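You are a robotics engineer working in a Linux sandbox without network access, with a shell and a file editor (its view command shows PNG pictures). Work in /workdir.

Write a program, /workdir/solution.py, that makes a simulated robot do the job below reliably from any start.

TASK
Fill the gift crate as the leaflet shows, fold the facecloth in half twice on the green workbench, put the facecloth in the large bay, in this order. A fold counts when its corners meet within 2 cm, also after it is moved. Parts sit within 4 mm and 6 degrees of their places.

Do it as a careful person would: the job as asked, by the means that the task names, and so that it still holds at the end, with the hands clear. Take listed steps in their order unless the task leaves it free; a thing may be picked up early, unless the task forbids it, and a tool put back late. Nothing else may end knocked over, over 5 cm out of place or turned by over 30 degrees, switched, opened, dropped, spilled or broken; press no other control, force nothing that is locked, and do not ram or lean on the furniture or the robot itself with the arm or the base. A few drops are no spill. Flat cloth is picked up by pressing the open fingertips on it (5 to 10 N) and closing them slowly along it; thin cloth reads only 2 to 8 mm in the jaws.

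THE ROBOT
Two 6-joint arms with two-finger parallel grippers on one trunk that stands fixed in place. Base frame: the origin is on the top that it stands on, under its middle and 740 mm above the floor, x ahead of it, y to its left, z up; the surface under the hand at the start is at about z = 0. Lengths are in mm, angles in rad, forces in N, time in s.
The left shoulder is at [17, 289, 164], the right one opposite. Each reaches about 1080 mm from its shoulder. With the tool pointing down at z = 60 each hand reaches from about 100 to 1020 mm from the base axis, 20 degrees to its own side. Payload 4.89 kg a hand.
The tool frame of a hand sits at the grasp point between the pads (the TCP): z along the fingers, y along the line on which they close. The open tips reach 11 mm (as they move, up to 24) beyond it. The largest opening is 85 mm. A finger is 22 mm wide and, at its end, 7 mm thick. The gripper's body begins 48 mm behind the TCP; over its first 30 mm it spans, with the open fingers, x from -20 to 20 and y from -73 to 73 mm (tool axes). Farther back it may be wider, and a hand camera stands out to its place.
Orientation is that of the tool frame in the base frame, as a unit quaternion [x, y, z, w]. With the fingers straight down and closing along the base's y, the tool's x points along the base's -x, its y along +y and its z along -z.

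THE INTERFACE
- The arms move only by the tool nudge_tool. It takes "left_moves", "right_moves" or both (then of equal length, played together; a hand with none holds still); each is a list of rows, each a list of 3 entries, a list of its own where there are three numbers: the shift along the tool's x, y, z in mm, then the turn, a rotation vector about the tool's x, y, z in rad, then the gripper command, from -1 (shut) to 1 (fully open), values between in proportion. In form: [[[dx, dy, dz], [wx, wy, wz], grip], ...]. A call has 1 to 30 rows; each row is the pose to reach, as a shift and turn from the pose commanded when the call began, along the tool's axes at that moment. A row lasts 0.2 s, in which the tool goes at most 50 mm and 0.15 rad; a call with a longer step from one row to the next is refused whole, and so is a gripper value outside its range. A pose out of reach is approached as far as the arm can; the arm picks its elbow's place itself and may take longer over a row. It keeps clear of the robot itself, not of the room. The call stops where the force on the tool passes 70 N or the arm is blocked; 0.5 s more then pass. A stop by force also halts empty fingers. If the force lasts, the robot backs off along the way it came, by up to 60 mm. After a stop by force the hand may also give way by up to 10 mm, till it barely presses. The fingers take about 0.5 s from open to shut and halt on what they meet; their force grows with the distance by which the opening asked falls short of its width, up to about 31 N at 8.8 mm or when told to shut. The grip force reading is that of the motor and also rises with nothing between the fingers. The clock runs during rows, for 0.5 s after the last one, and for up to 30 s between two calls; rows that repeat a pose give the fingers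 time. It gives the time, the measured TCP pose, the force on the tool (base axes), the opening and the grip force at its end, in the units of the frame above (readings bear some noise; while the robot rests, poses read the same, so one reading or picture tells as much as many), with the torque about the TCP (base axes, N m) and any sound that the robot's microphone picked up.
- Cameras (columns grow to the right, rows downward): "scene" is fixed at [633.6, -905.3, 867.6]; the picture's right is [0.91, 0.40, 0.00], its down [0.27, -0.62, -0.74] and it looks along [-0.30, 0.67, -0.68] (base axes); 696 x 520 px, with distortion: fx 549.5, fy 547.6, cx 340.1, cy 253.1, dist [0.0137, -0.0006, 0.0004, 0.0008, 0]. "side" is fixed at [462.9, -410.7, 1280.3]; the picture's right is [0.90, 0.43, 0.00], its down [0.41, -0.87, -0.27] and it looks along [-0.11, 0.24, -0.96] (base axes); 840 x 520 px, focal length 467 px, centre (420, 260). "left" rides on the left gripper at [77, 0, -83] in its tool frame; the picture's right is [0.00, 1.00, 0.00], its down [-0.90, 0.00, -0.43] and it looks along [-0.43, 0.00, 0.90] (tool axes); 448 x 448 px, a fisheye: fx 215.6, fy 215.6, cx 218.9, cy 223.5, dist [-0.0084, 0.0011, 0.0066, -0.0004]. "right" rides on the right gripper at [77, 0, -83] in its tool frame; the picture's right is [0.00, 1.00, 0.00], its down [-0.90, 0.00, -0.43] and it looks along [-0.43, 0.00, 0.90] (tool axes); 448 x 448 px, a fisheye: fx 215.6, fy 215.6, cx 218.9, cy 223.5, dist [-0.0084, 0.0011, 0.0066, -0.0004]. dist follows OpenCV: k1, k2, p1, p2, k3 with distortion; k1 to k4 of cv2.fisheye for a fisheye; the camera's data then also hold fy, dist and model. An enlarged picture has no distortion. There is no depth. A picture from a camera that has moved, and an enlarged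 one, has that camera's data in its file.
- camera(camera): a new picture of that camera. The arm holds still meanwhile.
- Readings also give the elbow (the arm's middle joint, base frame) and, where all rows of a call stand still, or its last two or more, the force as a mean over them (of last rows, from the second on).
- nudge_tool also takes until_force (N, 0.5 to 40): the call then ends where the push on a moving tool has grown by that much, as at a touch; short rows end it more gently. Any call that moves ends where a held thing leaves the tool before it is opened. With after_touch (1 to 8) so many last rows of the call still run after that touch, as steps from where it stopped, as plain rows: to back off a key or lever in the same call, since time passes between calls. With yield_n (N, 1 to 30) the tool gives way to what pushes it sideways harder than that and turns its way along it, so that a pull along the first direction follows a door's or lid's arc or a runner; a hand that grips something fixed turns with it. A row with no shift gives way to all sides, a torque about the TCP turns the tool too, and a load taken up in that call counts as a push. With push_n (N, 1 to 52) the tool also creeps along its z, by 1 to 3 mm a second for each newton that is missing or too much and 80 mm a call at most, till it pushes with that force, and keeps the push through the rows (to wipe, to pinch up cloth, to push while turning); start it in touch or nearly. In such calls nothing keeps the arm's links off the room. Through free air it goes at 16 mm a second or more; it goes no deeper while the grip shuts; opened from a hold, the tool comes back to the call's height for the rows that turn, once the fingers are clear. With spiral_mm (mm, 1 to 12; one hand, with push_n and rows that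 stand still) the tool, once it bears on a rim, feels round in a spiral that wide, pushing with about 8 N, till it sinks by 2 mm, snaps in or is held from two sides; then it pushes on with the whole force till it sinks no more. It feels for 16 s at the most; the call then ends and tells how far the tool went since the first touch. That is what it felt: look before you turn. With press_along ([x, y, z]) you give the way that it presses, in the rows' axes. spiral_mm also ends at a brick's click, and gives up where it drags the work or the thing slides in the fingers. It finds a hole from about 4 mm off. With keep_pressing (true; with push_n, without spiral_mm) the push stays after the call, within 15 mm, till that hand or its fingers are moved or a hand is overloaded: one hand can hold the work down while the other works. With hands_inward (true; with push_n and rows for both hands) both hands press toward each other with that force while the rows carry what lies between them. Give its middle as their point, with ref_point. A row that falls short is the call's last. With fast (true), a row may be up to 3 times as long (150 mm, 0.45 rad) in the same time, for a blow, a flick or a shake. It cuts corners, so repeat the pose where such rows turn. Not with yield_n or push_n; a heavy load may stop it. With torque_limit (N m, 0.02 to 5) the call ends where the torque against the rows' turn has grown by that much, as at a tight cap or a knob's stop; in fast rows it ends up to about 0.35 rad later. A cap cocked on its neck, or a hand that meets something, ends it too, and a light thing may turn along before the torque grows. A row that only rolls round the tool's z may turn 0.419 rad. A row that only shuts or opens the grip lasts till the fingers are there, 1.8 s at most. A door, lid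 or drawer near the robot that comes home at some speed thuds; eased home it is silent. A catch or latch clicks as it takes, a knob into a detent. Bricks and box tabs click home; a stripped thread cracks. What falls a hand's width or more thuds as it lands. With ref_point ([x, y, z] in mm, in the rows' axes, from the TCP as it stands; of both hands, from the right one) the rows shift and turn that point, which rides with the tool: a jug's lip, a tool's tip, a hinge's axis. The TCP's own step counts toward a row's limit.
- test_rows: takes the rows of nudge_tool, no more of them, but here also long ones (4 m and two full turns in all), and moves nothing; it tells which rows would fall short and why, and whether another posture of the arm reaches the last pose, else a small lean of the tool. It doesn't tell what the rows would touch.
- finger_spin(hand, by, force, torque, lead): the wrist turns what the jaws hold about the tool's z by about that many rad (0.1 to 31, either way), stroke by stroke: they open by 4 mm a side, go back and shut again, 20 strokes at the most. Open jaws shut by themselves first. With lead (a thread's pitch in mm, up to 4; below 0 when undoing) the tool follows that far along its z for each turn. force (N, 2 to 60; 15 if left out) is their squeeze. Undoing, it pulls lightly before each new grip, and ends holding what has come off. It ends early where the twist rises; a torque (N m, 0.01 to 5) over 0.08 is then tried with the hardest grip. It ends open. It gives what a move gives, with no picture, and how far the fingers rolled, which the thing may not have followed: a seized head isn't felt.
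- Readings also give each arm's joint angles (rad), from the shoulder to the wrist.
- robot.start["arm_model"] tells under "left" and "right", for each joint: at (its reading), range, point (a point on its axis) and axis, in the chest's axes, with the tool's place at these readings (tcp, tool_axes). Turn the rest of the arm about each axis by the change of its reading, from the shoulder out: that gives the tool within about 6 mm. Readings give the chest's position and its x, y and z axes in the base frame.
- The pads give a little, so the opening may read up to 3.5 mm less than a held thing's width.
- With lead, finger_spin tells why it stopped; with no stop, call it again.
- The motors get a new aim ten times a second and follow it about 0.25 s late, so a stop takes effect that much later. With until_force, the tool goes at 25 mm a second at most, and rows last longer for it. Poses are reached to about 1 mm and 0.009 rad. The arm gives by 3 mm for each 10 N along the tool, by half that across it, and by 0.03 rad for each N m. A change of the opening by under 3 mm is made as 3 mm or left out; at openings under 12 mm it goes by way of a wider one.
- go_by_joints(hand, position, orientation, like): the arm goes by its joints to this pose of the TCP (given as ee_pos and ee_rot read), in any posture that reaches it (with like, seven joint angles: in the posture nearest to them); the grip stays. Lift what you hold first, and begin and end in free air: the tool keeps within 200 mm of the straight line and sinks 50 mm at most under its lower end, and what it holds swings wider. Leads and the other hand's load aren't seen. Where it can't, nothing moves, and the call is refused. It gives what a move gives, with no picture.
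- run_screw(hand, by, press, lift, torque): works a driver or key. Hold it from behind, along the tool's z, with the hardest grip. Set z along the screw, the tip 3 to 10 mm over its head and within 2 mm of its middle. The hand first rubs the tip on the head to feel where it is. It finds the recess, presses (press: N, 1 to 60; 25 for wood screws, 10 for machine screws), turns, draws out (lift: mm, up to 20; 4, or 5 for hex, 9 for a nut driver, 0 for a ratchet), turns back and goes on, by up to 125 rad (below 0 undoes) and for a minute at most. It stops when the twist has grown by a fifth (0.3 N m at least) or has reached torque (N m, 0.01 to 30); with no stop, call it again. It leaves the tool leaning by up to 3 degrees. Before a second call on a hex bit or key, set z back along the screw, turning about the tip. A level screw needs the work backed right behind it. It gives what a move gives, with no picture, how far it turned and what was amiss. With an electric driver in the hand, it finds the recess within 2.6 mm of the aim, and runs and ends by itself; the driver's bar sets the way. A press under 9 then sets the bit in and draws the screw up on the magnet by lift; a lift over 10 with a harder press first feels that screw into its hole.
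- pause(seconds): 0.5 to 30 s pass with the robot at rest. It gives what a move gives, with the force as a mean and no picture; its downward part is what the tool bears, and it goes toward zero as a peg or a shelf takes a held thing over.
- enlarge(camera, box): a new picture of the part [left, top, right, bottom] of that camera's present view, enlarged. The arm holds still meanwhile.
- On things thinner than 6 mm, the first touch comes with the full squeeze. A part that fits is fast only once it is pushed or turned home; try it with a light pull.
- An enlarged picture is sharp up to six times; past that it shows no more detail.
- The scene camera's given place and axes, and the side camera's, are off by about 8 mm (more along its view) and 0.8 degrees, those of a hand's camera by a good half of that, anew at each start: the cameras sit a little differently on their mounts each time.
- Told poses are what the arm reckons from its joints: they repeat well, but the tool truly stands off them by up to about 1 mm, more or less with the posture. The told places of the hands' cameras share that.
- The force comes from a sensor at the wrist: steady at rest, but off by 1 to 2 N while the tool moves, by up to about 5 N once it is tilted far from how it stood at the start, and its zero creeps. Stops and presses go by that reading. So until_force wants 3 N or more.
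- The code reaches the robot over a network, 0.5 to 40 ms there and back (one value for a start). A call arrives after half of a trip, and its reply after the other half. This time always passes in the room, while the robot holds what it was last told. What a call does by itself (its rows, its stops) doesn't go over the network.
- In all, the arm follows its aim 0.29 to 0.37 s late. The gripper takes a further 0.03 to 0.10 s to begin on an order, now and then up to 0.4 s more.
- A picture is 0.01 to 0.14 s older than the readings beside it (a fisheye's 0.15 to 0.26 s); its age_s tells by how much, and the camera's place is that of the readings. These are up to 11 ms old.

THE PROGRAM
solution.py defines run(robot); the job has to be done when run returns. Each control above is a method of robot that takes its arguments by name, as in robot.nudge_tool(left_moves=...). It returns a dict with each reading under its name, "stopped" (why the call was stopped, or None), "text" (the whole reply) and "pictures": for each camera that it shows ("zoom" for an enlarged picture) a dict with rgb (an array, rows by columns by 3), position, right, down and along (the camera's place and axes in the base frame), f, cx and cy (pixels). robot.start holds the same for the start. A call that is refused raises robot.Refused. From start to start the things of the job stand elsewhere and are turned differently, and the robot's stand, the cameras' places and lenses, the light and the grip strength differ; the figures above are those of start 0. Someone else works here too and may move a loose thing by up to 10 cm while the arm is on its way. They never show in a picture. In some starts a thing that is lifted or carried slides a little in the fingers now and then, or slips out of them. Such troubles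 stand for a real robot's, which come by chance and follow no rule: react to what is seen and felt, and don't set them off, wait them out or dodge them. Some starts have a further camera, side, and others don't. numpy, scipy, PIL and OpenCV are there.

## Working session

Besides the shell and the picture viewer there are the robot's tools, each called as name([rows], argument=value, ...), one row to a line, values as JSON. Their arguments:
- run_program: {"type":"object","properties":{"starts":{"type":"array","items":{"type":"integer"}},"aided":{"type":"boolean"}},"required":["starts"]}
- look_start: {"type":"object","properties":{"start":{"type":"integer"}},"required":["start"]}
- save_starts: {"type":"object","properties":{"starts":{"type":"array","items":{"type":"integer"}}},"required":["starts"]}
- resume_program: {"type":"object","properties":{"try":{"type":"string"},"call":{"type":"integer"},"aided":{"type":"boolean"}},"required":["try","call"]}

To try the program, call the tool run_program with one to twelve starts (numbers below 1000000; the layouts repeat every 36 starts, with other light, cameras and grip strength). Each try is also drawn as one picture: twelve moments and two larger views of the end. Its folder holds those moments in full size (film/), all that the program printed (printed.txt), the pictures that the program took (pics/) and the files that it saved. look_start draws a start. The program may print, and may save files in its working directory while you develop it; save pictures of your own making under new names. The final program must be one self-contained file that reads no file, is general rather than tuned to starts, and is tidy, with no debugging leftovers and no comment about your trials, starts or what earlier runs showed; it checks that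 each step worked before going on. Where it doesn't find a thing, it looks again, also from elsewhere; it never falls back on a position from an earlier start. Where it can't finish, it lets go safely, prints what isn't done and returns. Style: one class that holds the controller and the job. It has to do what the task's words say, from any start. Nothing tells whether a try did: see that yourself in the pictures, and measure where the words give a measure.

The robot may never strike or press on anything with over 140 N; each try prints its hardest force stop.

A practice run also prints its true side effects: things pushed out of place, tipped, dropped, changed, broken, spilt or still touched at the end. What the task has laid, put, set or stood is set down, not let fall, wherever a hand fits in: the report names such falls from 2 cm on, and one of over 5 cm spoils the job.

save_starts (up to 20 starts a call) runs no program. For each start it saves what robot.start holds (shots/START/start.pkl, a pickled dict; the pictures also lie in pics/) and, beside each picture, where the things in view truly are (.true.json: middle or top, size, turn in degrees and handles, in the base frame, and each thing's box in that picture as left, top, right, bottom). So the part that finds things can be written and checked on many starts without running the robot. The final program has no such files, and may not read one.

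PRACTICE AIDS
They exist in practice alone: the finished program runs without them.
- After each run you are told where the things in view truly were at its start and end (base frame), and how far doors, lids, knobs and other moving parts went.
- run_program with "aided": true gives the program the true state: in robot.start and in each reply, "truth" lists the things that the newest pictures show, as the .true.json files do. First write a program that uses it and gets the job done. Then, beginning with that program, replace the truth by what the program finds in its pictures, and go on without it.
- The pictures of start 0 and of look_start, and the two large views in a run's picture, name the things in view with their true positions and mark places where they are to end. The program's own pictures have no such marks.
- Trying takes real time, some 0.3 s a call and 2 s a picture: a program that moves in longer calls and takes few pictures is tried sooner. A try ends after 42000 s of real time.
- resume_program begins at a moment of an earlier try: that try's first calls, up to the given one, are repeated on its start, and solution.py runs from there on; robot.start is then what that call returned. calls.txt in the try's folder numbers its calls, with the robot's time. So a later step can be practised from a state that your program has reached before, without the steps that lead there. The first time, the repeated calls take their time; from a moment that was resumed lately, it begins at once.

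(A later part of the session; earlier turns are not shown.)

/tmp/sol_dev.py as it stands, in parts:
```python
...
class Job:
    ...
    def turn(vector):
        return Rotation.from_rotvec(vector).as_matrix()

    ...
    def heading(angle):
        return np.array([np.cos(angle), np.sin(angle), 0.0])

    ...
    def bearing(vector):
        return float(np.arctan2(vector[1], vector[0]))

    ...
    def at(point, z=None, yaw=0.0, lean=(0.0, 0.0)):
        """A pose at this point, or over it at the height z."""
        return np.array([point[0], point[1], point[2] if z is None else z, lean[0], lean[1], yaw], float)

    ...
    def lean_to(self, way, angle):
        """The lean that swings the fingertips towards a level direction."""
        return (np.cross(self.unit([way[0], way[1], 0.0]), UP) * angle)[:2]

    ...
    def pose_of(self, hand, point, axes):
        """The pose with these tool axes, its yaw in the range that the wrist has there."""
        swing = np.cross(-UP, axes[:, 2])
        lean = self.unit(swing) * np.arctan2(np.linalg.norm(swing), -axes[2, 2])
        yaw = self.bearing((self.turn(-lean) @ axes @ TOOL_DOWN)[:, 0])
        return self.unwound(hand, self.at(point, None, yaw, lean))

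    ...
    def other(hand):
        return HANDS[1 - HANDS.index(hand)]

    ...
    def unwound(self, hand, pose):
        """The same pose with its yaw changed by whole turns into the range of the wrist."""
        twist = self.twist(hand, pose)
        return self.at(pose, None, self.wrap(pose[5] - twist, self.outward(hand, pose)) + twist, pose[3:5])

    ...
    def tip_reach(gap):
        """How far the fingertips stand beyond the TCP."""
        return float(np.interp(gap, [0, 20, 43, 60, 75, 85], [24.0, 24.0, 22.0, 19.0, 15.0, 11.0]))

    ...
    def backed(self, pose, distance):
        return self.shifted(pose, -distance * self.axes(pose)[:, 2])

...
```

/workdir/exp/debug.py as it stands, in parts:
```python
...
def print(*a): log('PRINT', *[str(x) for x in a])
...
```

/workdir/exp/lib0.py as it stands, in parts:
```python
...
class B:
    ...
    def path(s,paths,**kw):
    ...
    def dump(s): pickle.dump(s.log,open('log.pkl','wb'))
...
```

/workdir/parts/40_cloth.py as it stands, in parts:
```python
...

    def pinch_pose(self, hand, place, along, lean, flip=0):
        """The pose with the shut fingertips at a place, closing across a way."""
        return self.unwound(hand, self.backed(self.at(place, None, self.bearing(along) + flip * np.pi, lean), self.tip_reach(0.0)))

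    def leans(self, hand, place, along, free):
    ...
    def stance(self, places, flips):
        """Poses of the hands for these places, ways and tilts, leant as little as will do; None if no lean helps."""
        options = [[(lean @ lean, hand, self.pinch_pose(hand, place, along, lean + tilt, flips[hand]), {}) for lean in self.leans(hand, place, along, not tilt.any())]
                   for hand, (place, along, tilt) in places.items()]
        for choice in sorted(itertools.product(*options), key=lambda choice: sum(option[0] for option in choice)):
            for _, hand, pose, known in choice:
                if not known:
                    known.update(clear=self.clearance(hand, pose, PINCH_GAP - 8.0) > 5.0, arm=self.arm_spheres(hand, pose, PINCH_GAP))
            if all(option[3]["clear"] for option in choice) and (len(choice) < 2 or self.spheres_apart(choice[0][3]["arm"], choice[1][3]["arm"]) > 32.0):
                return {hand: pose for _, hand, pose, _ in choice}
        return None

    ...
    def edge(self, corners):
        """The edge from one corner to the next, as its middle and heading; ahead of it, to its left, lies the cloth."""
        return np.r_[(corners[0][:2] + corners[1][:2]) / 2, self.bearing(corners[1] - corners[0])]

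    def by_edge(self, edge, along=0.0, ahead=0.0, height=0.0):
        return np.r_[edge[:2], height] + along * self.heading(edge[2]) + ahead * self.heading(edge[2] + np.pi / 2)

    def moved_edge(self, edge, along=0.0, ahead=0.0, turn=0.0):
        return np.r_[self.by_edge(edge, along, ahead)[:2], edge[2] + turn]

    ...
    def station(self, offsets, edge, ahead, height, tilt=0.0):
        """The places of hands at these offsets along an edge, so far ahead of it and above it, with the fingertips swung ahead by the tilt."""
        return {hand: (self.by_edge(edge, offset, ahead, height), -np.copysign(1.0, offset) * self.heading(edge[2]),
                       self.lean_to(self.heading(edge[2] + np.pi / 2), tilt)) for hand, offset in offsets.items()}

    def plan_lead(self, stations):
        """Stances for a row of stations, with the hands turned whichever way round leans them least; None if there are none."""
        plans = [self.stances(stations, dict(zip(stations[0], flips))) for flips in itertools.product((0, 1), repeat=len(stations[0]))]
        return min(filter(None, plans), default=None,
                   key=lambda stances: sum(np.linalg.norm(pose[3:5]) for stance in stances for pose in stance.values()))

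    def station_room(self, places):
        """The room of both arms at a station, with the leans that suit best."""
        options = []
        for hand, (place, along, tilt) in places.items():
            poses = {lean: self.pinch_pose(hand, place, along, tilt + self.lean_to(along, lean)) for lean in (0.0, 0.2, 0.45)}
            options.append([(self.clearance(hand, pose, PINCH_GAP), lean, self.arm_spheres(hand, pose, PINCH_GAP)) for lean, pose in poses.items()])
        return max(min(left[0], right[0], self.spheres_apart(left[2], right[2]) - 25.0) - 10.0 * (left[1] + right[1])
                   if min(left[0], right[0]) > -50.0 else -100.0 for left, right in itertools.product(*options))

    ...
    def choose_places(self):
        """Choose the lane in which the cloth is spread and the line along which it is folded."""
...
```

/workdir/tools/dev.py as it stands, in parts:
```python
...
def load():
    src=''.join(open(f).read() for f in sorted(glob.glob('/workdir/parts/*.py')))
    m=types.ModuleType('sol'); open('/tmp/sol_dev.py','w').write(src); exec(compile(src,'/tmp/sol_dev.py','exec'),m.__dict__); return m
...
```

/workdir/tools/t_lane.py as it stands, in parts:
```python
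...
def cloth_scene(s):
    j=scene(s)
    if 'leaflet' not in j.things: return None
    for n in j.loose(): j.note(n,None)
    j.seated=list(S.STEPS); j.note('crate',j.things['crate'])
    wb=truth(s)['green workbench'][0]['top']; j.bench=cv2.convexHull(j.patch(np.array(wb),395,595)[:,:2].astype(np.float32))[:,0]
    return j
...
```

```bash
cd /workdir; cat exp/debug.py; cat exp/c11.py exp/c15.py exp/e1.py parts/90_job.py; cat tools/sum.py tools/var.py tools/build.sh tools/res.py
```

```text
import pickle, builtins, traceback, time, functools
_f = open('log.txt', 'w') if __name__ != 'solution' else None
def fmt(x):
    if isinstance(x, (np.ndarray, float, np.floating)): return np.round(x, 2).tolist()
    if isinstance(x, dict) and 'place' in x and 'kind' in x:
        return '%s@%s z%s yaw%.1f sup%.2f' % (x['kind'], np.round(x['place'], 1).tolist(), np.round(x['axes'][:, 2], 3).tolist(), np.degrees(np.arctan2(x['axes'][1, 0], x['axes'][0, 0])), x['support'])
    if isinstance(x, (list, tuple)) and len(x) < 8: return [fmt(y) for y in x]
    if isinstance(x, (str, int, bool, type(None), np.bool_)): return x
    return '..'
def log(*a): builtins.print(*[fmt(x) for x in a], file=_f, flush=True)
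def print(*a): log('PRINT', *[str(x) for x in a])
class Dbg(Job):
    def __init__(s, robot):
        s.n = 0; s.calls = 0; s.truth = robot.start.get('truth'); s.tag = ''; s.depth = 0; s.stack = []
        super().__init__(robot)
        pickle.dump(robot.start, open('start.pkl', 'wb'))
    @classmethod
    def resume(cls, robot):
        import base64, zlib
        s = cls.__new__(cls); s.__dict__.update(pickle.loads(zlib.decompress(base64.b64decode(STATE))))
        s.robot = robot; s.n = 0; s.truth = robot.start.get('truth'); s.tag = ''; s.depth = 0; s.stack = []
        s.now.update(robot.start)
        return s
    def call(s, name, **a):
        r = super().call(name, **a); s.calls += 1
        if r.get('truth'): s.truth = r['truth']
        if r['stopped']: log('  ' * s.depth, 'STOP', s.calls, r['stopped'][r['stopped'].find(':') + 1:][:50], *[x for h in HANDS if h + '_moves' in a for x in (s.pose(h), r[h + '_force'])])
        for l in r['text'].split('\n'):
            if 'reach' in l and name == 'nudge_tool': log('SHORT', s.calls, l[:260], s.pose('left'), s.pose('right'))
            if 'sound' in l or 'hear' in l or 'thud' in l: log('SOUND', s.calls, l)
        return r
    def th(s, name):
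        T = (s.truth['things'] if isinstance(s.truth, dict) else s.truth) or []
        return [t for t in T if name in t['name']]
    def look(s, hand, points=None, margin=0.0):
        v = super().look(hand, points, margin); s.n += 1
        v['id'] = s.n
        pickle.dump(dict(v, truth=s.truth, mount=dict(s.mount), gain=dict(s.gain), call=s.calls, tag=s.tag or '/'.join(s.stack), things=dict(s.things), held={h: s.held[h] and dict(s.held[h]) for h in HANDS}, seated=list(s.seated), now={k: x for k, x in s.now.items() if k not in ('pictures', 'truth')}), open('v%03d.pkl' % s.n, 'wb'))
        return v
    def note(s, name, thing):
        if thing and not (s.stack and s.stack[-1] in ('make_room', 'slide_leaflet')):
            T = sorted(s.th(thing['kind']), key=lambda t: np.linalg.norm(np.array(t['centre']) - thing['place']))[:1]
            log('  ' * s.depth, 'note v%d' % s.n, name, thing, *['TRUE %s yaw %s tilt %s' % (t['centre'], t.get('yaw'), t.get('tilt')) for t in T])
        super().note(name, thing)
    def note_carried(s, hand, thing):
        T = sorted(s.th(thing['kind']), key=lambda t: np.linalg.norm(np.array(t['centre']) - thing['place']))[:1]
        log('  ' * s.depth, 'carried v%d' % s.n, thing, 'moved', thing['place'] - s.carried(hand)['place'], 'gap', s.opening(hand), *['TRUE %s yaw %s tilt %s' % (t['centre'], t.get('yaw'), t.get('tilt')) for t in T])
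        super().note_carried(hand, thing)
    def set_gap(s, hands, gap, rows=1, **o):
        r = super().set_gap(hands, gap, rows, **o)
        if gap > 0 and getattr(s, 'snaps', 0) and rows > 2: s.snap('open')
        if gap == 0: log('  ' * s.depth, 'shut', *[x for h in ([hands] if isinstance(hands, str) else hands) for x in (s.pose(h), s.opening(h), r[h + '_force'])])
        return r
    def show(s, h, *a): log(s.calls, s.now['time_s'], *a, h, s.pose(h), s.now[h + '_force'], s.opening(h), s.now[h + '_grip_force'])
    def save(s):
        pickle.dump({k: ({a: x for a, x in v.items() if a not in ('pictures', 'truth')} if k == 'now' else v) for k, v in s.__dict__.items() if k not in ('robot', 'start', 'n', 'calls', 'truth', 'tag', 'depth', 'stack')}, open('state%03d.pkl' % s.calls, 'wb'))
def traced(name):
    f = getattr(Job, name)
    def g(s, *a, **k):
        log('  ' * s.depth + '>', name, 'call', s.calls, 't', s.now['time_s'], *a, *([s.pose(a[0]), s.now[a[0] + '_torque']] if name in ('lower', 'rub') else [])); s.depth += 1; s.stack.append(name)
        if s.depth == 1: s.save()
        try:
            r = f(s, *a, **k)
            if r is not None: log('  ' * s.depth + '=', r)
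            return r
        finally: s.depth -= 1; s.stack.pop()
    setattr(Dbg, name, g)
for _n in 'overview calibrate measure_leaflet survey make_room slide_leaflet fill pick take hand_over seat lower rub withdraw in_place find_crate_again'.split():
    if hasattr(Job, _n): traced(_n)

class Cl(Dbg):
    k = 0
    def snap(s, tag, half=230):
        if not s.snaps: return
        c = np.mean([s.tool(h)[0] for h in HANDS if h == 'left' or not s.parked(h)], axis=0); c[2] = max(c[2] - 110, 20); half = s.half
        v = s.as_view(s.scene, 'scene'); p = s.project(v, c); r = half * v['f'][0] / np.linalg.norm(c - v['place'])
        box = [int(max(p[0] - r, 0)), int(max(p[1] - r, 0)), int(min(p[0] + r, 695)), int(min(p[1] + r, 519))]
        r = s.call('enlarge', camera='scene', box=box); s.k += 1
        cv2.imwrite('snap%02d_%s.jpg' % (s.k, tag), np.asarray(r['pictures']['zoom']['rgb'])[:, :, ::-1]); s.cl('snap ' + tag)
    def cl(s, tag):
        for t in s.th('facecloth'): log('CLOTH', tag, 'v%d' % s.n, 'call', s.calls, 't', s.now['time_s'], str(np.array(t['own_corners']).astype(int).tolist()).replace(' ', ''), t['lies_open'], t['top_z'])
        for t in s.th('leaflet'):
            if getattr(s, 'leaf', t['centre']) != t['centre']: log('LEAFLET MOVED', s.leaf, t['centre'])
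            s.leaf = t['centre']
    def lead(s, stances, step=22.0):
        super().lead(stances, step); log('  lead', s.calls, *[x for h in stances[0] for x in (s.pose(h), s.now[h + '_force'], s.opening(h))])
        if s.gap['left'] == 0: s.snap('lead')
    def pinch(s, low):
        super().pinch(low); s.snap('pinch')
    def work_jaws(s, hands, *a):
        super().work_jaws(hands, *a); log('  jaws', s.calls, *[x for h in hands for x in (s.pose(h), s.now[h + '_force'], s.opening(h))]); s.snap('jaws')
    def see_cloth(s, *a, **k):
        o = super().see_cloth(*a, **k); s.cl('see'); s.save(); return o
    def report(s, *a): log('REPORT', *a); s.cl('report')
    snaps = False; half = 230
    def quad(s, o):
        idx, fill = s.rectangle(o); P = o[idx]; s.area = cv2.contourArea(o[:, :2].astype(np.float32)) / 9e4; s.filled = fill
        log('RECT', P[:, :2].round(), np.linalg.norm(P - np.roll(P, -1, 0), axis=1), fill, s.area); return P
    def towards(s, Q, way): return np.roll(Q, -np.argmax([(Q[i] + Q[(i + 1) % 4]) @ way for i in range(4)]), 0)
    def begin(s, robot):
        s.scene = dict(robot.start['pictures']['scene'], rgb=np.zeros((2, 2, 3), np.uint8))
        s.prepare(); s.seated = list(STEPS); s.note('crate', s.things['crate']); s.park('right'); s.choose_places(); log('LANE', s.lane, s.lane)
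    def flatten(s):
        s.half = 260
        for n in range(7):
            s.stand_by(); o = s.see_cloth(); Q = s.quad(o); idx = s.rectangle(o)[0]
            k = np.argmin([(Q[i] + Q[(i + 1) % 4]) @ s.heading(s.lane[2]) for i in range(4)]); idx = np.roll(idx, -k); R = o[idx]
            tips = [s.tip(o, i) for i in idx[:2]]; L = np.linalg.norm(R[1] - R[0]); hem = o[(idx[0] + np.arange((idx[1] - idx[0]) % len(o))) % len(o)]
            log('HEM', L, [t['merit'] for t in tips], np.abs((hem - R[0]) @ np.cross(UP, s.unit(R[1] - R[0]))).max())
            if s.area > 0.81 and L > 288 and min(t['merit'] for t in tips) > -0.4:
                st = s.plan_first_fold(R)
                if st: log('STAGE flat'); return R, st
                log('PRINT no plan 1')
            log('STAGE spread')
            try: s.spread(o)
            except RuntimeError as e:
                log('PRINT', str(e)); H = [h for h in HANDS if s.gap[h] == 0]
                if H: s.set_gap(H, 50); s.rise(H)
        raise RuntimeError('not flat')
    def fold1(s, R, st):
        s.half = 190; log('STAGE fold1', R[:2]); log('TILT', *[st[-2][h][3:5] @ np.cross(UP, s.heading(s.lane[2]))[:2] for h in HANDS]); s.fold(st, P['gap1'], 30.0, R); s.cloth = s.by_edge(s.lane, -60.0, 150.0)
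        s.stand_by(); log('STAGE strip'); return s.see_cloth(200, 8)
    def fold2(s, o):
        s.half = 150
        R = s.towards(s.quad(o), -s.heading(s.lane[2])); st = s.plan_second_fold(o, R)
        if not st: raise RuntimeError('no plan for fold 2')
        s.fold(st, P['gap2'], 44.0); s.cloth = s.by_edge(s.lane, 0.0, 160.0); s.stand_by(); log('STAGE packet'); return s.quad(s.see_cloth(130, 15))
    def away(s, Q):
        s.half = 130
        s.put_away(s.towards(Q, s.heading(s.lane[2] + np.pi / 2))); log('STAGE bay'); return s.quad(s.see_cloth(130, 20))

def run(robot):
    s = Cl(robot)
    try:
        s.begin(robot); key = tuple(s.things['crate']['place'][:2]); P.update(min(VARIANTS, key=lambda v: np.hypot(v[0] - key[0], v[1] - key[1]))[2]); log('PARAM', str(P))
        R, st = s.flatten(); s.snaps = True
        s.away(s.fold2(s.fold1(R, st)))
    except Exception: log(traceback.format_exc())
    log('END', s.calls, s.now['time_s'])

def run(robot):
    s = Cl.resume(robot); s.k = 0; s.snaps = True; s.half = 130
    try:
        o = s.see_cloth(200, 8); R = s.towards(s.quad(o), -s.heading(s.lane[2]))
        hem = s.edge(R); local = (o - s.by_edge(hem)) @ s.turn(UP * hem[2])
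        width = np.median(local[(np.abs(local[:, 0]) < 60.0) & (local[:, 1] > 70.0), 1]); sides = local[np.abs(local[:, 1] - width / 2) < 30.0, 0]
        middle = (np.median(sides[sides > 0.0]) + np.median(sides[sides < 0.0])) / 2
        crease = s.moved_edge(hem, middle, width / 2, np.pi / 2); line = s.moved_edge(s.lane, 0.0, 90.0); gap = 64.0; L = 150 - gap / 2 + 5
        path = [(crease, 0, 0), (crease, 0, 90), (crease, 0, L + 25), (line, -20, L + 25), (line, -20, L + 10), (line, .42 * L, .8 * L, -.3), (line, .72 * L, .58 * L, -.8), (line, .88 * L, 62, -1.3), (line, .88 * L + 18, 62, -1.3), (line, L + 20, 26, -.8)]
        st = s.plan_lead([s.station({'left': 0.0}, *p) for p in path])
        s.come_over(st[1], gap); s.pinch(st[0])
        for x in st[1:]: s.carry([x], 14.0)
        s.set_gap(['left'], 44, rows=3)
        s.lead([{'left': s.shifted(s.backed(s.pose('left'), back), UP * rise)} for back, rise in ((35.0, 0.0), (45.0, 70.0))], 16.0)
        s.cloth = s.by_edge(s.lane, 0.0, 160.0); log('STAGE packet'); s.quad(s.see_cloth(130, 15))
    except Exception: log(traceback.format_exc())
    log('END', s.calls, s.now['time_s'])

def run(robot):
    s = Dbg(robot)
    try:
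        s.prepare(); log(s.mount['left'], s.mount['right'])
        s.fill_crate()
    except Exception:
        log(traceback.format_exc())
    log('END', s.calls, s.now['time_s'])

    # ------------------------------------------------------------------ the job

    def prepare(self):
        """Set the cameras right and learn where everything is."""
        for hand in HANDS:
            self.balance(self.as_view(self.start["pictures"][hand], hand))
        self.right_arms()
        self.overview()
        self.calibrate("left")
        self.measure_leaflet("left")
        self.park("left")
        self.calibrate("right")

    def fill_crate(self):
        self.survey()
        home = self.things["leaflet"]["place"]
        self.make_room(self.loose())
        for step in STEPS:
            self.fill(step)
        shift = (home - self.things["leaflet"]["place"]) * [1.0, 1.0, 0.0]
        if np.linalg.norm(shift) > 20.0:
            self.slide_leaflet(shift)
# sum.py runprefix : terse cloth summary
import sys,re,json,glob,itertools,numpy as np
for run in sorted(glob.glob('/workdir/runs/%s*'%sys.argv[1]),key=lambda r:int(r.split('start')[1].split('_')[0])):
    out=[run.split('start')[1]+':']; stage=None; a=float(sys.argv[2]) if len(sys.argv)>2 else 0; L=open(run+'/log.txt').read().split('\n'); order=None; areas=[]
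    for i,l in enumerate(L):
        if l.startswith('LANE'): a=json.loads(re.findall(r'\[.*?\]',l)[1])[2]
        if l.startswith('STAGE'): stage=l.split()[1]
        if l.startswith('RECT') and stage in (None,'spread','flat'): out.append(l.split()[-1])
        if l.startswith('PRINT') or 'Error' in l and not l.startswith(' ') or 'MOVED' in l or l.startswith('SOUND'): out.append('!'+l[:70])
        if l.startswith('TILT'): out.append(l)
        if l.startswith('END'): out.append('t'+l.split()[2])
        if l.startswith('CLOTH see') and stage in ('strip','packet','bay'):
            K=np.array(json.loads(re.search(r'\[\[.*\]\]',l).group(0)),float); ac=np.array([np.cos(a),np.sin(a),0]); al=-np.array([-np.sin(a),np.cos(a),0])
            if stage=='bay': al,ac=np.array([1.,0,0]),np.array([0,1.,0])
            r=L[i+1] if L[i+1].startswith('RECT') else ''; sides=re.findall(r'\[[^\[\]]*\]',r)[-1:] ; sides=' '.join('%d'%x for x in json.loads(sides[0])) if sides else ''
            if stage=='strip':
                o=np.argsort(K@al); n=sorted(o[:2],key=lambda k:K[k,2]); f=sorted(o[2:],key=lambda k:K[k,2]); order=[f[1],f[0],n[0],n[1]]
                d=[K[n[1]]-K[n[0]],K[f[1]]-K[f[0]]]
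                out.append('\n   strip T-B left(%d,%d) right(%d,%d) [%s]'%(-d[0]@al,-d[0]@ac,-d[1]@al,-d[1]@ac,sides))
            else:
                o=order if order is not None else np.argsort(K[:,2]); D=K[o]-K[o[0]]
                out.append('| %s %s MAX %d [%s]'%(stage,' '.join('(%d,%d)'%(-d@al,-d@ac) for d in D[1:]),max(np.hypot(*(p-q)[:2]) for p,q in itertools.combinations(K,2)),sides))
    print(*out)
# var.py "start:k=v,k=v" ...  -> exp/state.py
import sys; sys.path.insert(0,'/workdir/tools')
from truth import truth
V=[]
for a in sys.argv[1:]:
    s,_,kv=a.partition(':'); c=truth(int(s)%36)['pine gift crate'][0]['centre']
    V.append((c[0],c[1],{k:float(v) for k,v in (x.split('=') for x in kv.split(',') if x)}))
open('/workdir/exp/state.py','w').write('\nVARIANTS = %r\n'%V)
#!/bin/bash
# build.sh [experiment [state]]  -> solution.py
cd /workdir
if [ -n "$1" ]; then cat $(ls parts/*.py | grep -v 99_run) exp/debug.py ${2:+exp/state.py} exp/$1.py > solution.py; else cat parts/*.py > solution.py; fi
python3 -m py_compile solution.py && wc -l solution.py; date
# res.py run statecall [resumecall]  -> exp/state.py
import sys,pickle,zlib,base64,os,numpy as np
sys.path.insert(0,'/workdir/tools')
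from truth import start
run='/workdir/runs/'+sys.argv[1]; st=pickle.load(open(run+'/state%03d.pkl'%int(sys.argv[2]),'rb'))
s0=pickle.load(open(run+'/start.pkl','rb')) if os.path.exists(run+'/start.pkl') else start(int(run.split('start')[1].split('_')[0]))
st['start']={'arm_model':s0['arm_model'],'pictures':{h:dict(s0['pictures'][h],rgb=np.zeros((448,448,3),np.uint8)) for h in ('left','right')}}
st['calls']=int(sys.argv[-1])
open('/workdir/exp/state.py','w').write('\nSTATE = %r\n'%base64.b64encode(zlib.compress(pickle.dumps(st))).decode())
```

```bash
cd /workdir; grep -n "def " exp/40_cloth_035.txt | tail -22; sed -n '/def plan_fold/,/def put_away/p' exp/40_cloth_035.txt; python3 tools/sum.py 037; python3 tools/sum.py 036; cat tools/lanes.sh; cat tools/t_tilt.py
```

```text
196:    def spread_path(self, lane, width):
202:    def choose_places(self):
219:    def lead(self, stances, step=22.0):
226:    def carry(self, stances, step=22.0):
231:    def moved(self, stance, shift):
234:    def come_over(self, high, gap):
238:    def touch(self, low):
244:    def pinch(self, low):
249:    def work_jaws(self, hands, gap, still, push):
259:    def rise(self, hands):
262:    def stand_by(self):
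266:    def spread(self, outline):
291:    def corner_near(self, view, guess, outward, level=4.0):
301:    def see_ends(self, hands, corners, level=4.0):
309:    def home_in(self, stance, corners, level=4.0):
319:    def scoop(self, low, high, corners, gap, push, level):
328:    def lay_down(self, stances, way, gap=34.0):
334:    def plan_first_fold(self, corners):
342:    def first_fold(self, corners, stances):
365:    def plan_second_fold(self, corners):
379:    def second_fold(self, corners, stances):
386:    def put_away(self, corners):
0: 0.28 0.74 0.75 0.75 0.97 TILT 0.8 0.8 
   strip T-B left(2,0) right(8,10) [291 140 294 146] | packet (-22,-20) (-11,-14) (8,-3) MAX 35 [141 153 131 144] | bay (-21,21) (-15,15) (-2,-18) MAX 43 [141 144 139 146] t352.2
1: 0.3 0.72 0.77 0.74 0.81 TILT 0.8 0.8 
   strip T-B left(3,6) right(-8,-25) [292 153 292 138] | packet (17,20) (29,-5) (33,0) MAX 33 [133 140 136 135] | bay (20,-15) (20,-31) (14,-45) MAX 47 [140 133 131 142] t360.5
2: 0.28 0.7 0.87 TILT 0.6 0.6 
   strip T-B left(-10,121) right(-26,68) [155 298 169 290] | packet (14,-18) (-8,-69) (-7,-19) MAX 69 [146 157 137 139] | bay (-24,-2) (-51,20) (6,1) MAX 60 [155 143 165 144] t294.2
3: 0.28 0.71 0.72 0.74 0.82 TILT 0.8 0.8 
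   strip T-B left(-6,26) right(-1,17) [289 146 294 155] | packet (-9,-13) (-5,3) (32,35) MAX 64 [171 128 148 125] | bay (-10,8) (4,10) (29,-2) MAX 40 [132 151 137 154] t336.8
4: 0.28 0.37 0.45 0.65 0.98 TILT 1.0 1.0 
   strip T-B left(0,34) right(0,-43) [293 159 296 158] | packet (5,32) (-8,-25) (16,6) MAX 59 [145 132 147 147] | bay (18,-6) (-17,12) (-19,-58) MAX 70 [137 142 154 127] t379.5
8: 0.29 0.72 0.81 TILT 0.8 0.8 
   strip T-B left(-1,-45) right(-1,40) [293 162 302 162] | packet (-9,-24) (63,-80) (-7,-29) MAX 101 [139 160 133 150] | bay (-23,6) (27,-10) (-30,8) MAX 59 [176 133 162 138] t281.1
9: 0.31 0.96 TILT 0.8 0.8 
   strip T-B left(-5,2) right(-4,7) [295 146 300 143] | packet (-4,-12) (13,-19) (40,-90) MAX 98 [146 146 149 133] | bay (-12,9) (13,3) (-22,-39) MAX 54 [139 144 145 136] t218.8
11: 0.28 0.74 0.75 0.75 0.84 TILT 1.0 1.0 
   strip T-B left(-1,5) right(0,4) [141 298 150 293] | packet (-11,-10) (-9,-5) (13,-1) MAX 26 [141 151 138 138] | bay (-13,16) (-3,15) (-9,1) MAX 20 [141 141 141 152] t386.7
12: 0.28 0.74 0.88 TILT 0.8 0.8 
   strip T-B left(-5,-91) right(-6,-99) [291 187 293 188] | packet (17,87) (7,82) (6,6) MAX 88 [155 117 171 140] | bay (90,-27) (65,6) (-1,0) MAX 94 [159 128 173 120] t264.6
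22: 0.27 0.7 0.89 TILT 0.8 0.8 
   strip T-B left(-14,68) right(-15,70) [292 158 298 171] | packet (18,-16) (4,-39) (29,30) MAX 73 [162 147 168 130] | bay (-43,-5) (-61,0) (0,-8) MAX 61 [143 170 141 160] t266.8
0: 0.28 0.71 0.63 0.86 
   strip T-B left(-13,11) right(-12,-24) [283 150 298 143] TILT 0.25 0.5 | packet (7,21) (7,21) (-13,28) MAX 30 [146 145 140 147] t288.4
2: 0.28 0.69 0.82 
   strip T-B left(0,-18) right(-3,13) [291 135 294 147] TILT 0.25 0.5 !LEAFLET MOVED [189.0, -76.0, 133.0] [190.0, -76.0, 133.0] | packet (9,-12) (-1,7) (10,-18) MAX 28 [147 140 156 142] t270.8
3: 0.28 0.71 
   strip T-B left(-6,56) right(-9,100) [286 145 292 132] TILT 0.45 0.7 | packet (-8,-126) (49,-132) (17,-62) MAX 141 [151 137 177 125] t216.4
8: 0.29 0.72 
   strip T-B left(-6,107) right(47,-224) [293 201 260 140] TILT 0.45 0.7 !LEAFLET MOVED [212.0, -115.0, 133.0] [208.0, -115.0, 133.0] !LEAFLET MOVED [208.0, -115.0, 133.0] [207.0, -115.0, 133.0] | packet (40,223) (60,66) (45,204) MAX 226 [179 120 171 140] t202.4
11: 0.28 0.74 
   strip T-B left(-4,-86) right(-21,218) [292 195 267 141] TILT 0.7 0.7 | packet (-49,-233) (-2,-12) (18,-172) MAX 238 [207 93 201 145] t240.2
22: 0.27 0.72 
   strip T-B left(3,-119) right(48,-208) [291 188 265 133] TILT 0.45 0.7 | packet (-3,177) (17,173) (39,58) MAX 177 [146 147 143 148] t230.2
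29: 0.28 0.7 
   strip T-B left(-7,7) right(-12,49) [290 145 293 148] TILT 0.45 0.7 | packet (8,-16) (13,-15) (-7,-2) MAX 24 [146 139 147 145] t200.7
30: 0.3 0.73 
   strip T-B left(-5,-48) right(44,-211) [293 173 260 134] TILT 0.45 0.7 | packet (-5,152) (2,149) (15,112) MAX 153 [145 142 143 143] t214.1
#!/bin/bash
cd /workdir/tools; export OMP_NUM_THREADS=1 OPENBLAS_NUM_THREADS=1
python3 ${1:-t_lane.py} $(seq 0 17) > /tmp/a.txt 2>&1 & python3 ${1:-t_lane.py} $(seq 18 35) > /tmp/b.txt 2>&1; wait; cat /tmp/a.txt /tmp/b.txt | sed 's/  */ /g; s/np.float64//g; s/[(),]//g'
from t_lane import *
for s in map(int,sys.argv[1:]):
    if s not in (0,1,2,3,4,9,10,17,23,24,28,31): continue
    j=cloth_scene(s)
    if j is None: continue
    c=j.things['crate']['place']; out=[]
    L=125
    def ok(offs,line,tilt):
        return bool(j.plan_lead([j.station(offs,line,a,h,-tilt) for a,h in ((-20,L+6),(.75*L,.52*L))]))
    def best(offs,line,T): return next((int(round(t*10)) for t in T if ok(offs,line,t)),0)
    print(s,c[:2].round(),end=' | ')
    # fold 1 along x, drawn to the crate: crease ends at y=crate+170
    for ang in (0,-0.4):
        r=[]
        for x in (420,480,540):
            line=j.moved_edge(np.array([x,c[1]+(245 if ang==0 else 290),np.pi+ang]),0,-75)
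            r.append(best({'left':126,'right':-126},line,(1.2,1.0,.8,.6,.4)))
        print('f1',ang,*r,end=' | ')
    for name,ang,o in (('far',-np.pi/2,-1),('near',np.pi/2,1),('crate/lnear',np.pi,1),('crate/lfar',np.pi,-1),('dg',2.5,1)):
        r=[]
        for x in (420,500,580):
            line=j.moved_edge(np.array([x,c[1]+250,ang]),0,-75)
            r.append(best({'left':49*o,'right':-49*o},line,(1.3,1.1,.9,.7)))
        print(name,*r,end=' | ')
    print(flush=True)
```

```bash
cd /workdir; sed -n '/def plan_fold/,/def put_away/p' exp/40_cloth_036.txt; grep -h CLOTH runs/039*/log.txt | cut -c1-150; ls tools
```

```text
    def plan_fold(self, crease, offsets, line, gap, tilt, low):
        """Stances that pinch the cloth on the line of a crease, lift it till its halves hang together, and draw them down from a line."""
        length = CLOTH_SIDE / 2 - gap / 2 + 5.0
        path = [(crease, 0.0, 0.0), (crease, 0.0, 90.0), (crease, 0.0, length + 25.0), (line, -25.0, length + 30.0, -tilt), (line, -20.0, length + 6.0, -tilt),
                (line, 0.42 * length, 0.79 * length, -tilt), (line, 0.73 * length, 0.48 * length, -tilt), (line, length - 6.0, low, -tilt)]
        return self.plan_lead([self.station(offsets, *stop) for stop in path])

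    def fold(self, stances, gap, opening):
        self.come_over(stances[1], gap)
        self.pinch(stances[0])
        self.carry(stances[1:2], 16.0)
        self.carry(stances[2:4], 16.0)
        self.carry(stances[4:6], 14.0)
        self.carry(stances[6:], 14.0)
        self.set_gap(HANDS, opening, rows=3)
        self.lead([{hand: self.shifted(self.backed(self.pose(hand), back), UP * rise) for hand in HANDS} for back, rise in ((35.0, 0.0), (45.0, 70.0))], 16.0)

    def plan_first_fold(self, corners):
        half = np.linalg.norm(corners[1] - corners[0]) / 2 - PINCH_ASIDE
        crease = self.moved_edge(self.edge(corners), 0.0, CLOTH_SIDE / 2 - P["off1"], P["skew"] / half)
        return self.plan_fold(crease, {"left": -half, "right": half}, self.moved_edge(self.lane, -CLOTH_SIDE / 4, CLOTH_SIDE / 2, -np.pi / 2), P["gap1"], P["tilt1"], 20.0)

    def plan_second_fold(self, corners):
        hem = self.edge(corners)
        width = np.mean([(corner - self.by_edge(hem)) @ self.heading(hem[2] + np.pi / 2) for corner in corners[2:]])
        crease = self.moved_edge(hem, -P["off2"], width / 2, -np.pi / 2)
        for tilt, order in itertools.product((P["tilt2"], P["tilt2"] - 0.2, P["tilt2"] - 0.4), (1.0, -1.0)):
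            offsets = {"left": order * (width / 2 - PINCH_ASIDE), "right": order * (PINCH_ASIDE - width / 2)}
            stances = self.plan_fold(crease, offsets, self.moved_edge(self.lane, 0.0, CLOTH_SIDE / 2 + 25.0, np.pi), P["gap2"], tilt, 26.0)
            if stances:
                return stances
        return None

    def put_away(self, corners):
CLOTH see v1 call 120 t 282.0 [[320,176,4],[360,471,3],[361,473,8],[311,186,5]] 0.51 24.0
CLOTH snap pinch v1 call 125 t 293.0 [[327,200,3],[357,447,3],[358,449,9],[318,210,5]] 0.41 45.0
CLOTH snap lead v1 call 127 t 294.9 [[333,248,3],[343,395,3],[344,397,8],[323,256,4]] 0.26 117.0
CLOTH snap lead v1 call 129 t 296.6 [[347,322,19],[349,337,15],[336,354,35],[337,311,29]] 0.09 175.0
CLOTH snap lead v1 call 131 t 299.0 [[402,238,19],[401,244,15],[389,263,35],[392,233,29]] 0.09 176.0
CLOTH snap lead v1 call 133 t 300.1 [[399,235,4],[399,243,3],[387,263,21],[389,229,14]] 0.09 161.0
CLOTH snap lead v1 call 135 t 302.1 [[399,237,6],[399,247,3],[392,288,3],[391,233,8]] 0.17 125.0
CLOTH snap lead v1 call 137 t 303.8 [[403,237,7],[402,247,3],[391,288,5],[396,240,12]] 0.23 91.0
CLOTH snap lead v1 call 139 t 305.2 [[409,236,9],[407,246,3],[392,286,6],[400,255,13]] 0.24 75.0
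CLOTH snap lead v1 call 141 t 306.3 [[412,250,9],[411,260,4],[395,299,6],[404,272,13]] 0.25 73.0
CLOTH snap lead v1 call 143 t 307.9 [[413,250,9],[411,259,4],[395,298,5],[404,272,15]] 0.27 46.0
CLOTH snap open v1 call 145 t 309.8 [[413,250,9],[411,259,4],[395,298,5],[404,272,14]] 0.28 37.0
CLOTH see v2 call 148 t 315.7 [[413,250,9],[411,259,4],[395,298,5],[404,272,15]] 0.28 37.0
arm.py
build.sh
cl.sh
colours.py
cv.py
dev.py
lanes.sh
last.sh
mont.py
off.py
res.py
scatter.py
sj.py
sn.py
sum.py
t_al.py
t_c1.py
t_dims.py
t_div.py
t_f2.py
t_f3.py
t_f4.py
t_f5.py
t_f6.py
t_find.py
t_l12.py
t_lane.py
t_leaf.py
t_lying.py
t_map.py
t_plan.py
t_prof.py
t_r1.py
t_strip.py
t_tilt.py
t_way.py
t_x.py
truth.py
var.py
vv.py
```

```bash
cd /workdir; cat tools/t_lane.py; sed -n '/def first_fold/,/def plan_second_fold/p' exp/40_cloth_035.txt; cat tools/sn.py | head -40
```

```text
from t_plan import *
def cloth_scene(s):
    j=scene(s)
    if 'leaflet' not in j.things: return None
    for n in j.loose(): j.note(n,None)
    j.seated=list(S.STEPS); j.note('crate',j.things['crate'])
    wb=truth(s)['green workbench'][0]['top']; j.bench=cv2.convexHull(j.patch(np.array(wb),395,595)[:,:2].astype(np.float32))[:,0]
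    return j
def rect(j,line,d,a=0): return np.array([j.by_edge(line,x,y) for x,y in ((-150,a),(150,a),(150,d),(-150,d))])
if __name__=='__main__':
  for s in map(int,sys.argv[1:]):
    j=cloth_scene(s)
    if j is None: continue
    t0=time.time(); j.choose_places(); t1=time.time()-t0; out=[]
    for a in (-117,117):
        out.append(int(bool(j.plan_lead([j.lane_station(j.lane,252,a,h) for h in (0,90)]+j.spread_path(j.lane,252)))))
    F=rect(j,j.lane,300); f1=[(lambda st:st and round(st[-2]['left'][3:5]@np.cross(S.UP,j.heading(j.lane[2]))[:2],1))(j.plan_first_fold(np.roll(F,1,0)+a*j.heading(j.lane[2]))) for a in (0,)]
    c=j.things['crate']['place']; out.append(int(j.lane[1]-c[1]))
    S2=np.array([j.by_edge(j.lane,x,y) for x,y in ((-70,300),(-70,0),(75,0),(75,300))]); S2=S2-60*j.heading(j.lane[2]); f2=j.plan_second_fold(np.concatenate([np.linspace(a,b,50) for a,b in zip(S2,np.roll(S2,-1,0))]),S2)
    print(s,j.lane.round(1),'spread',out,'f1',f1,'f2',f2 and [f2[k]['left'][3:5].round(1) for k in (0,-2)],'%.0f'%t1,flush=True)
    def first_fold(self, corners, stances):
        """Lift the cloth by an edge, lay its far half down, bring the edge back over that and smooth the pinched pleats out."""
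        self.come_over(stances[1], PINCH_GAP)
        self.pinch(self.home_in(stances[0], corners))
        self.carry(stances[1:2])
        self.carry(stances[2:5])
        self.carry(stances[5:9], 16.0)
        planned = np.array([self.by_edge(self.strip, along) for along in (-CLOTH_SIDE / 2, CLOTH_SIDE / 2)])
        ends = self.see_ends(HANDS, planned)
        self.report("hem", planned, ends)
        if any(end is None for end in ends):
            ends = planned
        hem, length = self.edge(ends), np.linalg.norm(ends[1] - ends[0])
        spare = min(length + P["over"] - P["inset"] - CLOTH_SIDE + 4.0, 0.0)
        shifts = {"left": -(P["over"] + P["inset"] + spare) / 2, "right": -(P["over"] + P["inset"] - spare) / 2}
        swing, ahead = self.wrap(hem[2] - self.strip[2]), self.heading(hem[2] + np.pi / 2)
        last = {hand: self.at(self.by_edge(hem, shifts[hand], P["short1"]) + self.turn(UP * swing) @ (pose[:3] - self.by_edge(self.strip)), None, pose[5] + swing, pose[3:5])
                for hand, pose in stances[-1].items()}
        self.carry([self.moved(last, way * ahead + height * UP) for way, height in ((22.0, 72.0), (-15.0, 54.0), (-16.0, 36.0), (-6.0, 26.0), (0.0, 15.0))], 12.0)
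        self.work_jaws(HANDS, PINCH_GAP + 2.0, ahead, P["push1"])
        self.rise(HANDS)
        self.cloth = self.by_edge(hem, 0.0, CLOTH_SIDE / 4)

    def plan_second_fold(self, corners):
from dev import *
# sn.py ncols size run[:from:to] ...  snapshots and top views of cloth runs in time order
import os,re
n=int(sys.argv[1]); size=int(sys.argv[2]); rows=[]
for a in sys.argv[3:]:
    r,*rng=a.split(':'); run='/workdir/runs/'+r; j=job(0); ims=[]; k=0
    for l in open(run+'/log.txt'):
        if not l.startswith('CLOTH') or 'report' in l: continue
        w=l.split()
        if w[1]=='snap':
            k+=1; im=cv2.imread(sorted(glob.glob(run+'/snap*'))[k-1])
        else:
            v=pickle.load(open(run+'/v%03d.pkl'%int(re.search(r' v(\d+) ',l).group(1)),'rb')); j.mount=v['mount']; t=tr(v,'facecloth')[0]; K=np.array(t['own_corners']); c=np.array(t['centre'])
            half=230 if t['lies_open']>0.28 or t['top_z']>60 else 130; g=np.linspace(half,-half,460)
            im=j.sample(bgr(v),j.project(v,np.stack(np.broadcast_arrays(c[0]+g[:,None],c[1]+g[None,:],6.0),-1)))
            for i,q in enumerate(K): p=(int(230+(c[1]-q[1])*230/half),int(230+(c[0]-q[0])*230/half)); cv2.circle(im,p,3,(255,0,0),-1); cv2.putText(im,str(i),p,0,.6,(0,0,0),2)
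        im=cv2.resize(im,(size,size),interpolation=cv2.INTER_AREA); cv2.putText(im,'%s #%d %s'%(r.split('start')[1],len(ims),w[2] if w[1]=='snap' else w[1]),(3,14),0,.5,(0,0,255),1); ims.append(im)
    if len(rng)==1: ims=[ims[int(i)] for i in rng[0].split(',') if int(i)<len(ims)]
    elif rng: ims=ims[int(rng[0]):int(rng[1])]
    rows+=ims+[np.zeros((size,size,3),np.uint8)]*(-len(ims)%n)
montage(rows,n,'/workdir/view/a.png')
```

```bash
cd /workdir; cp parts/40_cloth.py exp/40_cloth_039.txt
python3 - <<'E'
import re
p='/workdir/parts/40_cloth.py'; s=open(p).read()
s=s.replace('''    def pinch_pose(self, hand, place, along, lean, flip=0):
        """The pose with the shut fingertips at a place, closing across a way."""
        return self.unwound(hand, self.backed(self.at(place, None, self.bearing(along) + flip * np.pi, lean), self.tip_reach(0.0)))
''','''    def pinch_pose(self, hand, place, along, lean, tilt, flip=0):
        """The pose with the shut fingertips at a place, closing across a way, leant and then tilted."""
        axes = self.turn([*tilt, 0.0]) @ self.axes(self.at(place, None, self.bearing(along) + flip * np.pi, lean))
        return self.pose_of(hand, place - self.tip_reach(0.0) * axes[:, 2], axes)
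''')
s=s.replace("self.pinch_pose(hand, place, along, lean + tilt, flips[hand])","self.pinch_pose(hand, place, along, lean, tilt, flips[hand])")
s=s.replace("self.pinch_pose(hand, place, along, tilt + self.lean_to(along, lean))","self.pinch_pose(hand, place, along, self.lean_to(along, lean), tilt)")
s=s.replace('''        """The places of hands at these offsets along an edge, so far ahead of it and above it, with the fingertips swung ahead by the tilt."""
        return {hand: (self.by_edge(edge, offset, ahead, height), -np.copysign(1.0, offset) * self.heading(edge[2]),
                       self.lean_to(self.heading(edge[2] + np.pi / 2), tilt)) for hand, offset in offsets.items()}''','''        """The places of hands at these offsets along an edge, so far ahead of it and above it, with the fingertips swung ahead by the tilts."""
        return {hand: (self.by_edge(edge, offset, ahead, height), -np.copysign(1.0, offset) * self.heading(edge[2]),
                       self.lean_to(self.heading(edge[2] + np.pi / 2), angle))
                for (hand, offset), angle in zip(offsets.items(), np.broadcast_to(tilt, len(offsets)))}''')
open(p,'w').write(s)
E
sed -n 1,12p tools/t_plan.py; sed -n 1,12p tools/dev.py
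cat > tools/t_y.py <<'E'
from t_lane import *
import pickle,os
for s in map(int,sys.argv[1:]):
    j=cloth_scene(s)
    if j is None: continue
    f='/tmp/lane%d.pkl'%s
    if not os.path.exists(f): j.choose_places(); pickle.dump(j.lane,open(f,'wb'))
    j.lane=pickle.load(open(f,'rb')); c=j.things['crate']['place']; L=123
    if s%3: continue
    print(s,c[:2].round(),j.lane.round(1),end=' | pinch ')
    for a in (-60,0,60):
        crease=j.moved_edge(j.lane,a,150)   # along the lane; hem is the near (-) side
        print(*[int(bool(j.plan_lead([j.station({'left':49*o,'right':-49*o},crease,0,h) for h in (0,150)]))) for o in (-1,1)],end=' ; ')
    def ok(offs,line,t):
        return bool(j.plan_lead([j.station(offs,line,a,h,(-t,0)) for a,h in ((-20,L+10),(L,66))]))
    # hem hand first in dict
    for name,ang,o,a0,b0 in (('+y',0,-1,0,50),('-y',np.pi,1,0,200),('far',-np.pi/2,-1,-100,100),('near',np.pi/2,1,100,100),('dg',0.8,1,60,60),('dg2',-0.8,-1,-60,60)):
        r=[]
        for hem,oo in (('left',o),('right',-o)):
            for a in (-50,50):
                line=j.moved_edge(j.lane,a0+a,b0,ang); offs={hem:49*oo,j.other(hem):-49*oo}
                r.append(next((int(round(t*10)) for t in (1.3,1.1,.9) if ok(offs,line,t)),0))
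        print(name,*r,end=' | ')
    print(flush=True)
E
tools/build.sh >/dev/null; time tools/lanes.sh t_y.py
```

```text
from dev import *
import time
def scene(s):
    j=job(s); T=truth(s)
    for k in (s%36,s%36+36):
        if k<40:
            for n,l in truth(k).items(): 
                if len(l)>len(T.get(n,[])): T[n]=l
    for n,l in T.items():
        for i,t in enumerate(l):
            if n.split()[0] in ('facecloth','green','large','board'): continue
            th=tthing(j,t)
import sys,pickle,glob,types,numpy as np,cv2
sys.path.insert(0,'/workdir/tools')
from truth import *
from mont import montage
np.set_printoptions(precision=2,suppress=True,linewidth=170)
def load():
    src=''.join(open(f).read() for f in sorted(glob.glob('/workdir/parts/*.py')))
    m=types.ModuleType('sol'); open('/tmp/sol_dev.py','w').write(src); exec(compile(src,'/tmp/sol_dev.py','exec'),m.__dict__); return m
S=load()
class Fake:
    def __init__(s,n): s.start=start(n)
def job(n=0): return S.Job(Fake(n))
0 [515. -50.] [460. 120. 0.] | pinch 1 1 ; 1 1 ; 1 1 ; +y 13 13 0 0 | -y 9 9 9 9 | far 13 13 0 0 | near 11 11 0 11 | dg 9 13 0 9 | dg2 13 13 0 0 | 
3 [ 559. -109.] [480. 96. -0.2] | pinch 1 1 ; 1 1 ; 1 1 ; +y 13 13 0 0 | -y 13 13 9 9 | far 13 13 9 0 | near 11 11 0 13 | dg 13 13 0 11 | dg2 13 13 0 0 | 
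9 [501. 2.] [440. 202. -0.2] | pinch 0 1 ; 0 1 ; 0 1 ; +y 13 13 0 0 | -y 13 11 9 9 | far 13 13 11 0 | near 0 11 0 9 | dg 13 13 0 0 | dg2 13 13 0 0 | 
12 [494. -37.] [420. 173. -0.2] | pinch 0 1 ; 0 1 ; 0 1 ; +y 13 13 0 0 | -y 13 11 9 9 | far 13 13 11 0 | near 0 11 0 9 | dg 13 13 0 0 | dg2 13 13 0 0 | 
15 [551. 16.] [500. 196. 0.] | pinch 0 1 ; 0 1 ; 0 1 ; +y 13 13 0 0 | -y 13 0 11 9 | far 13 13 9 0 | near 0 13 0 11 | dg 13 13 0 0 | dg2 13 13 0 0 | 
18 [561. 7.] [500. 192. 0.] | pinch 0 1 ; 0 1 ; 0 1 ; +y 13 13 0 0 | -y 11 11 11 9 | far 13 13 9 0 | near 0 13 0 11 | dg 11 13 0 0 | dg2 13 13 0 0 | 
24 [540. -10.] [480. 165. 0.] | pinch 1 1 ; 1 1 ; 1 1 ; +y 13 13 0 0 | -y 13 9 11 11 | far 13 13 11 0 | near 0 11 0 11 | dg 11 13 0 9 | dg2 13 13 0 0 | 
30 [ 490. -110.] [420. 100. -0.2] | pinch 1 1 ; 1 1 ; 1 1 ; +y 13 13 0 0 | -y 13 13 9 9 | far 13 13 11 0 | near 0 11 0 11 | dg 11 13 0 9 | dg2 13 13 0 0 | 
33 [564. -85.] [420. 125. -0.2] | pinch 1 1 ; 1 1 ; 1 1 ; +y 13 13 0 0 | -y 13 13 11 11 | far 13 13 13 11 | near 0 11 0 11 | dg 11 13 0 0 | dg2 13 13 0 0 | 
real	2m7.537s
user	4m2.130s
sys	0m0.315s
```

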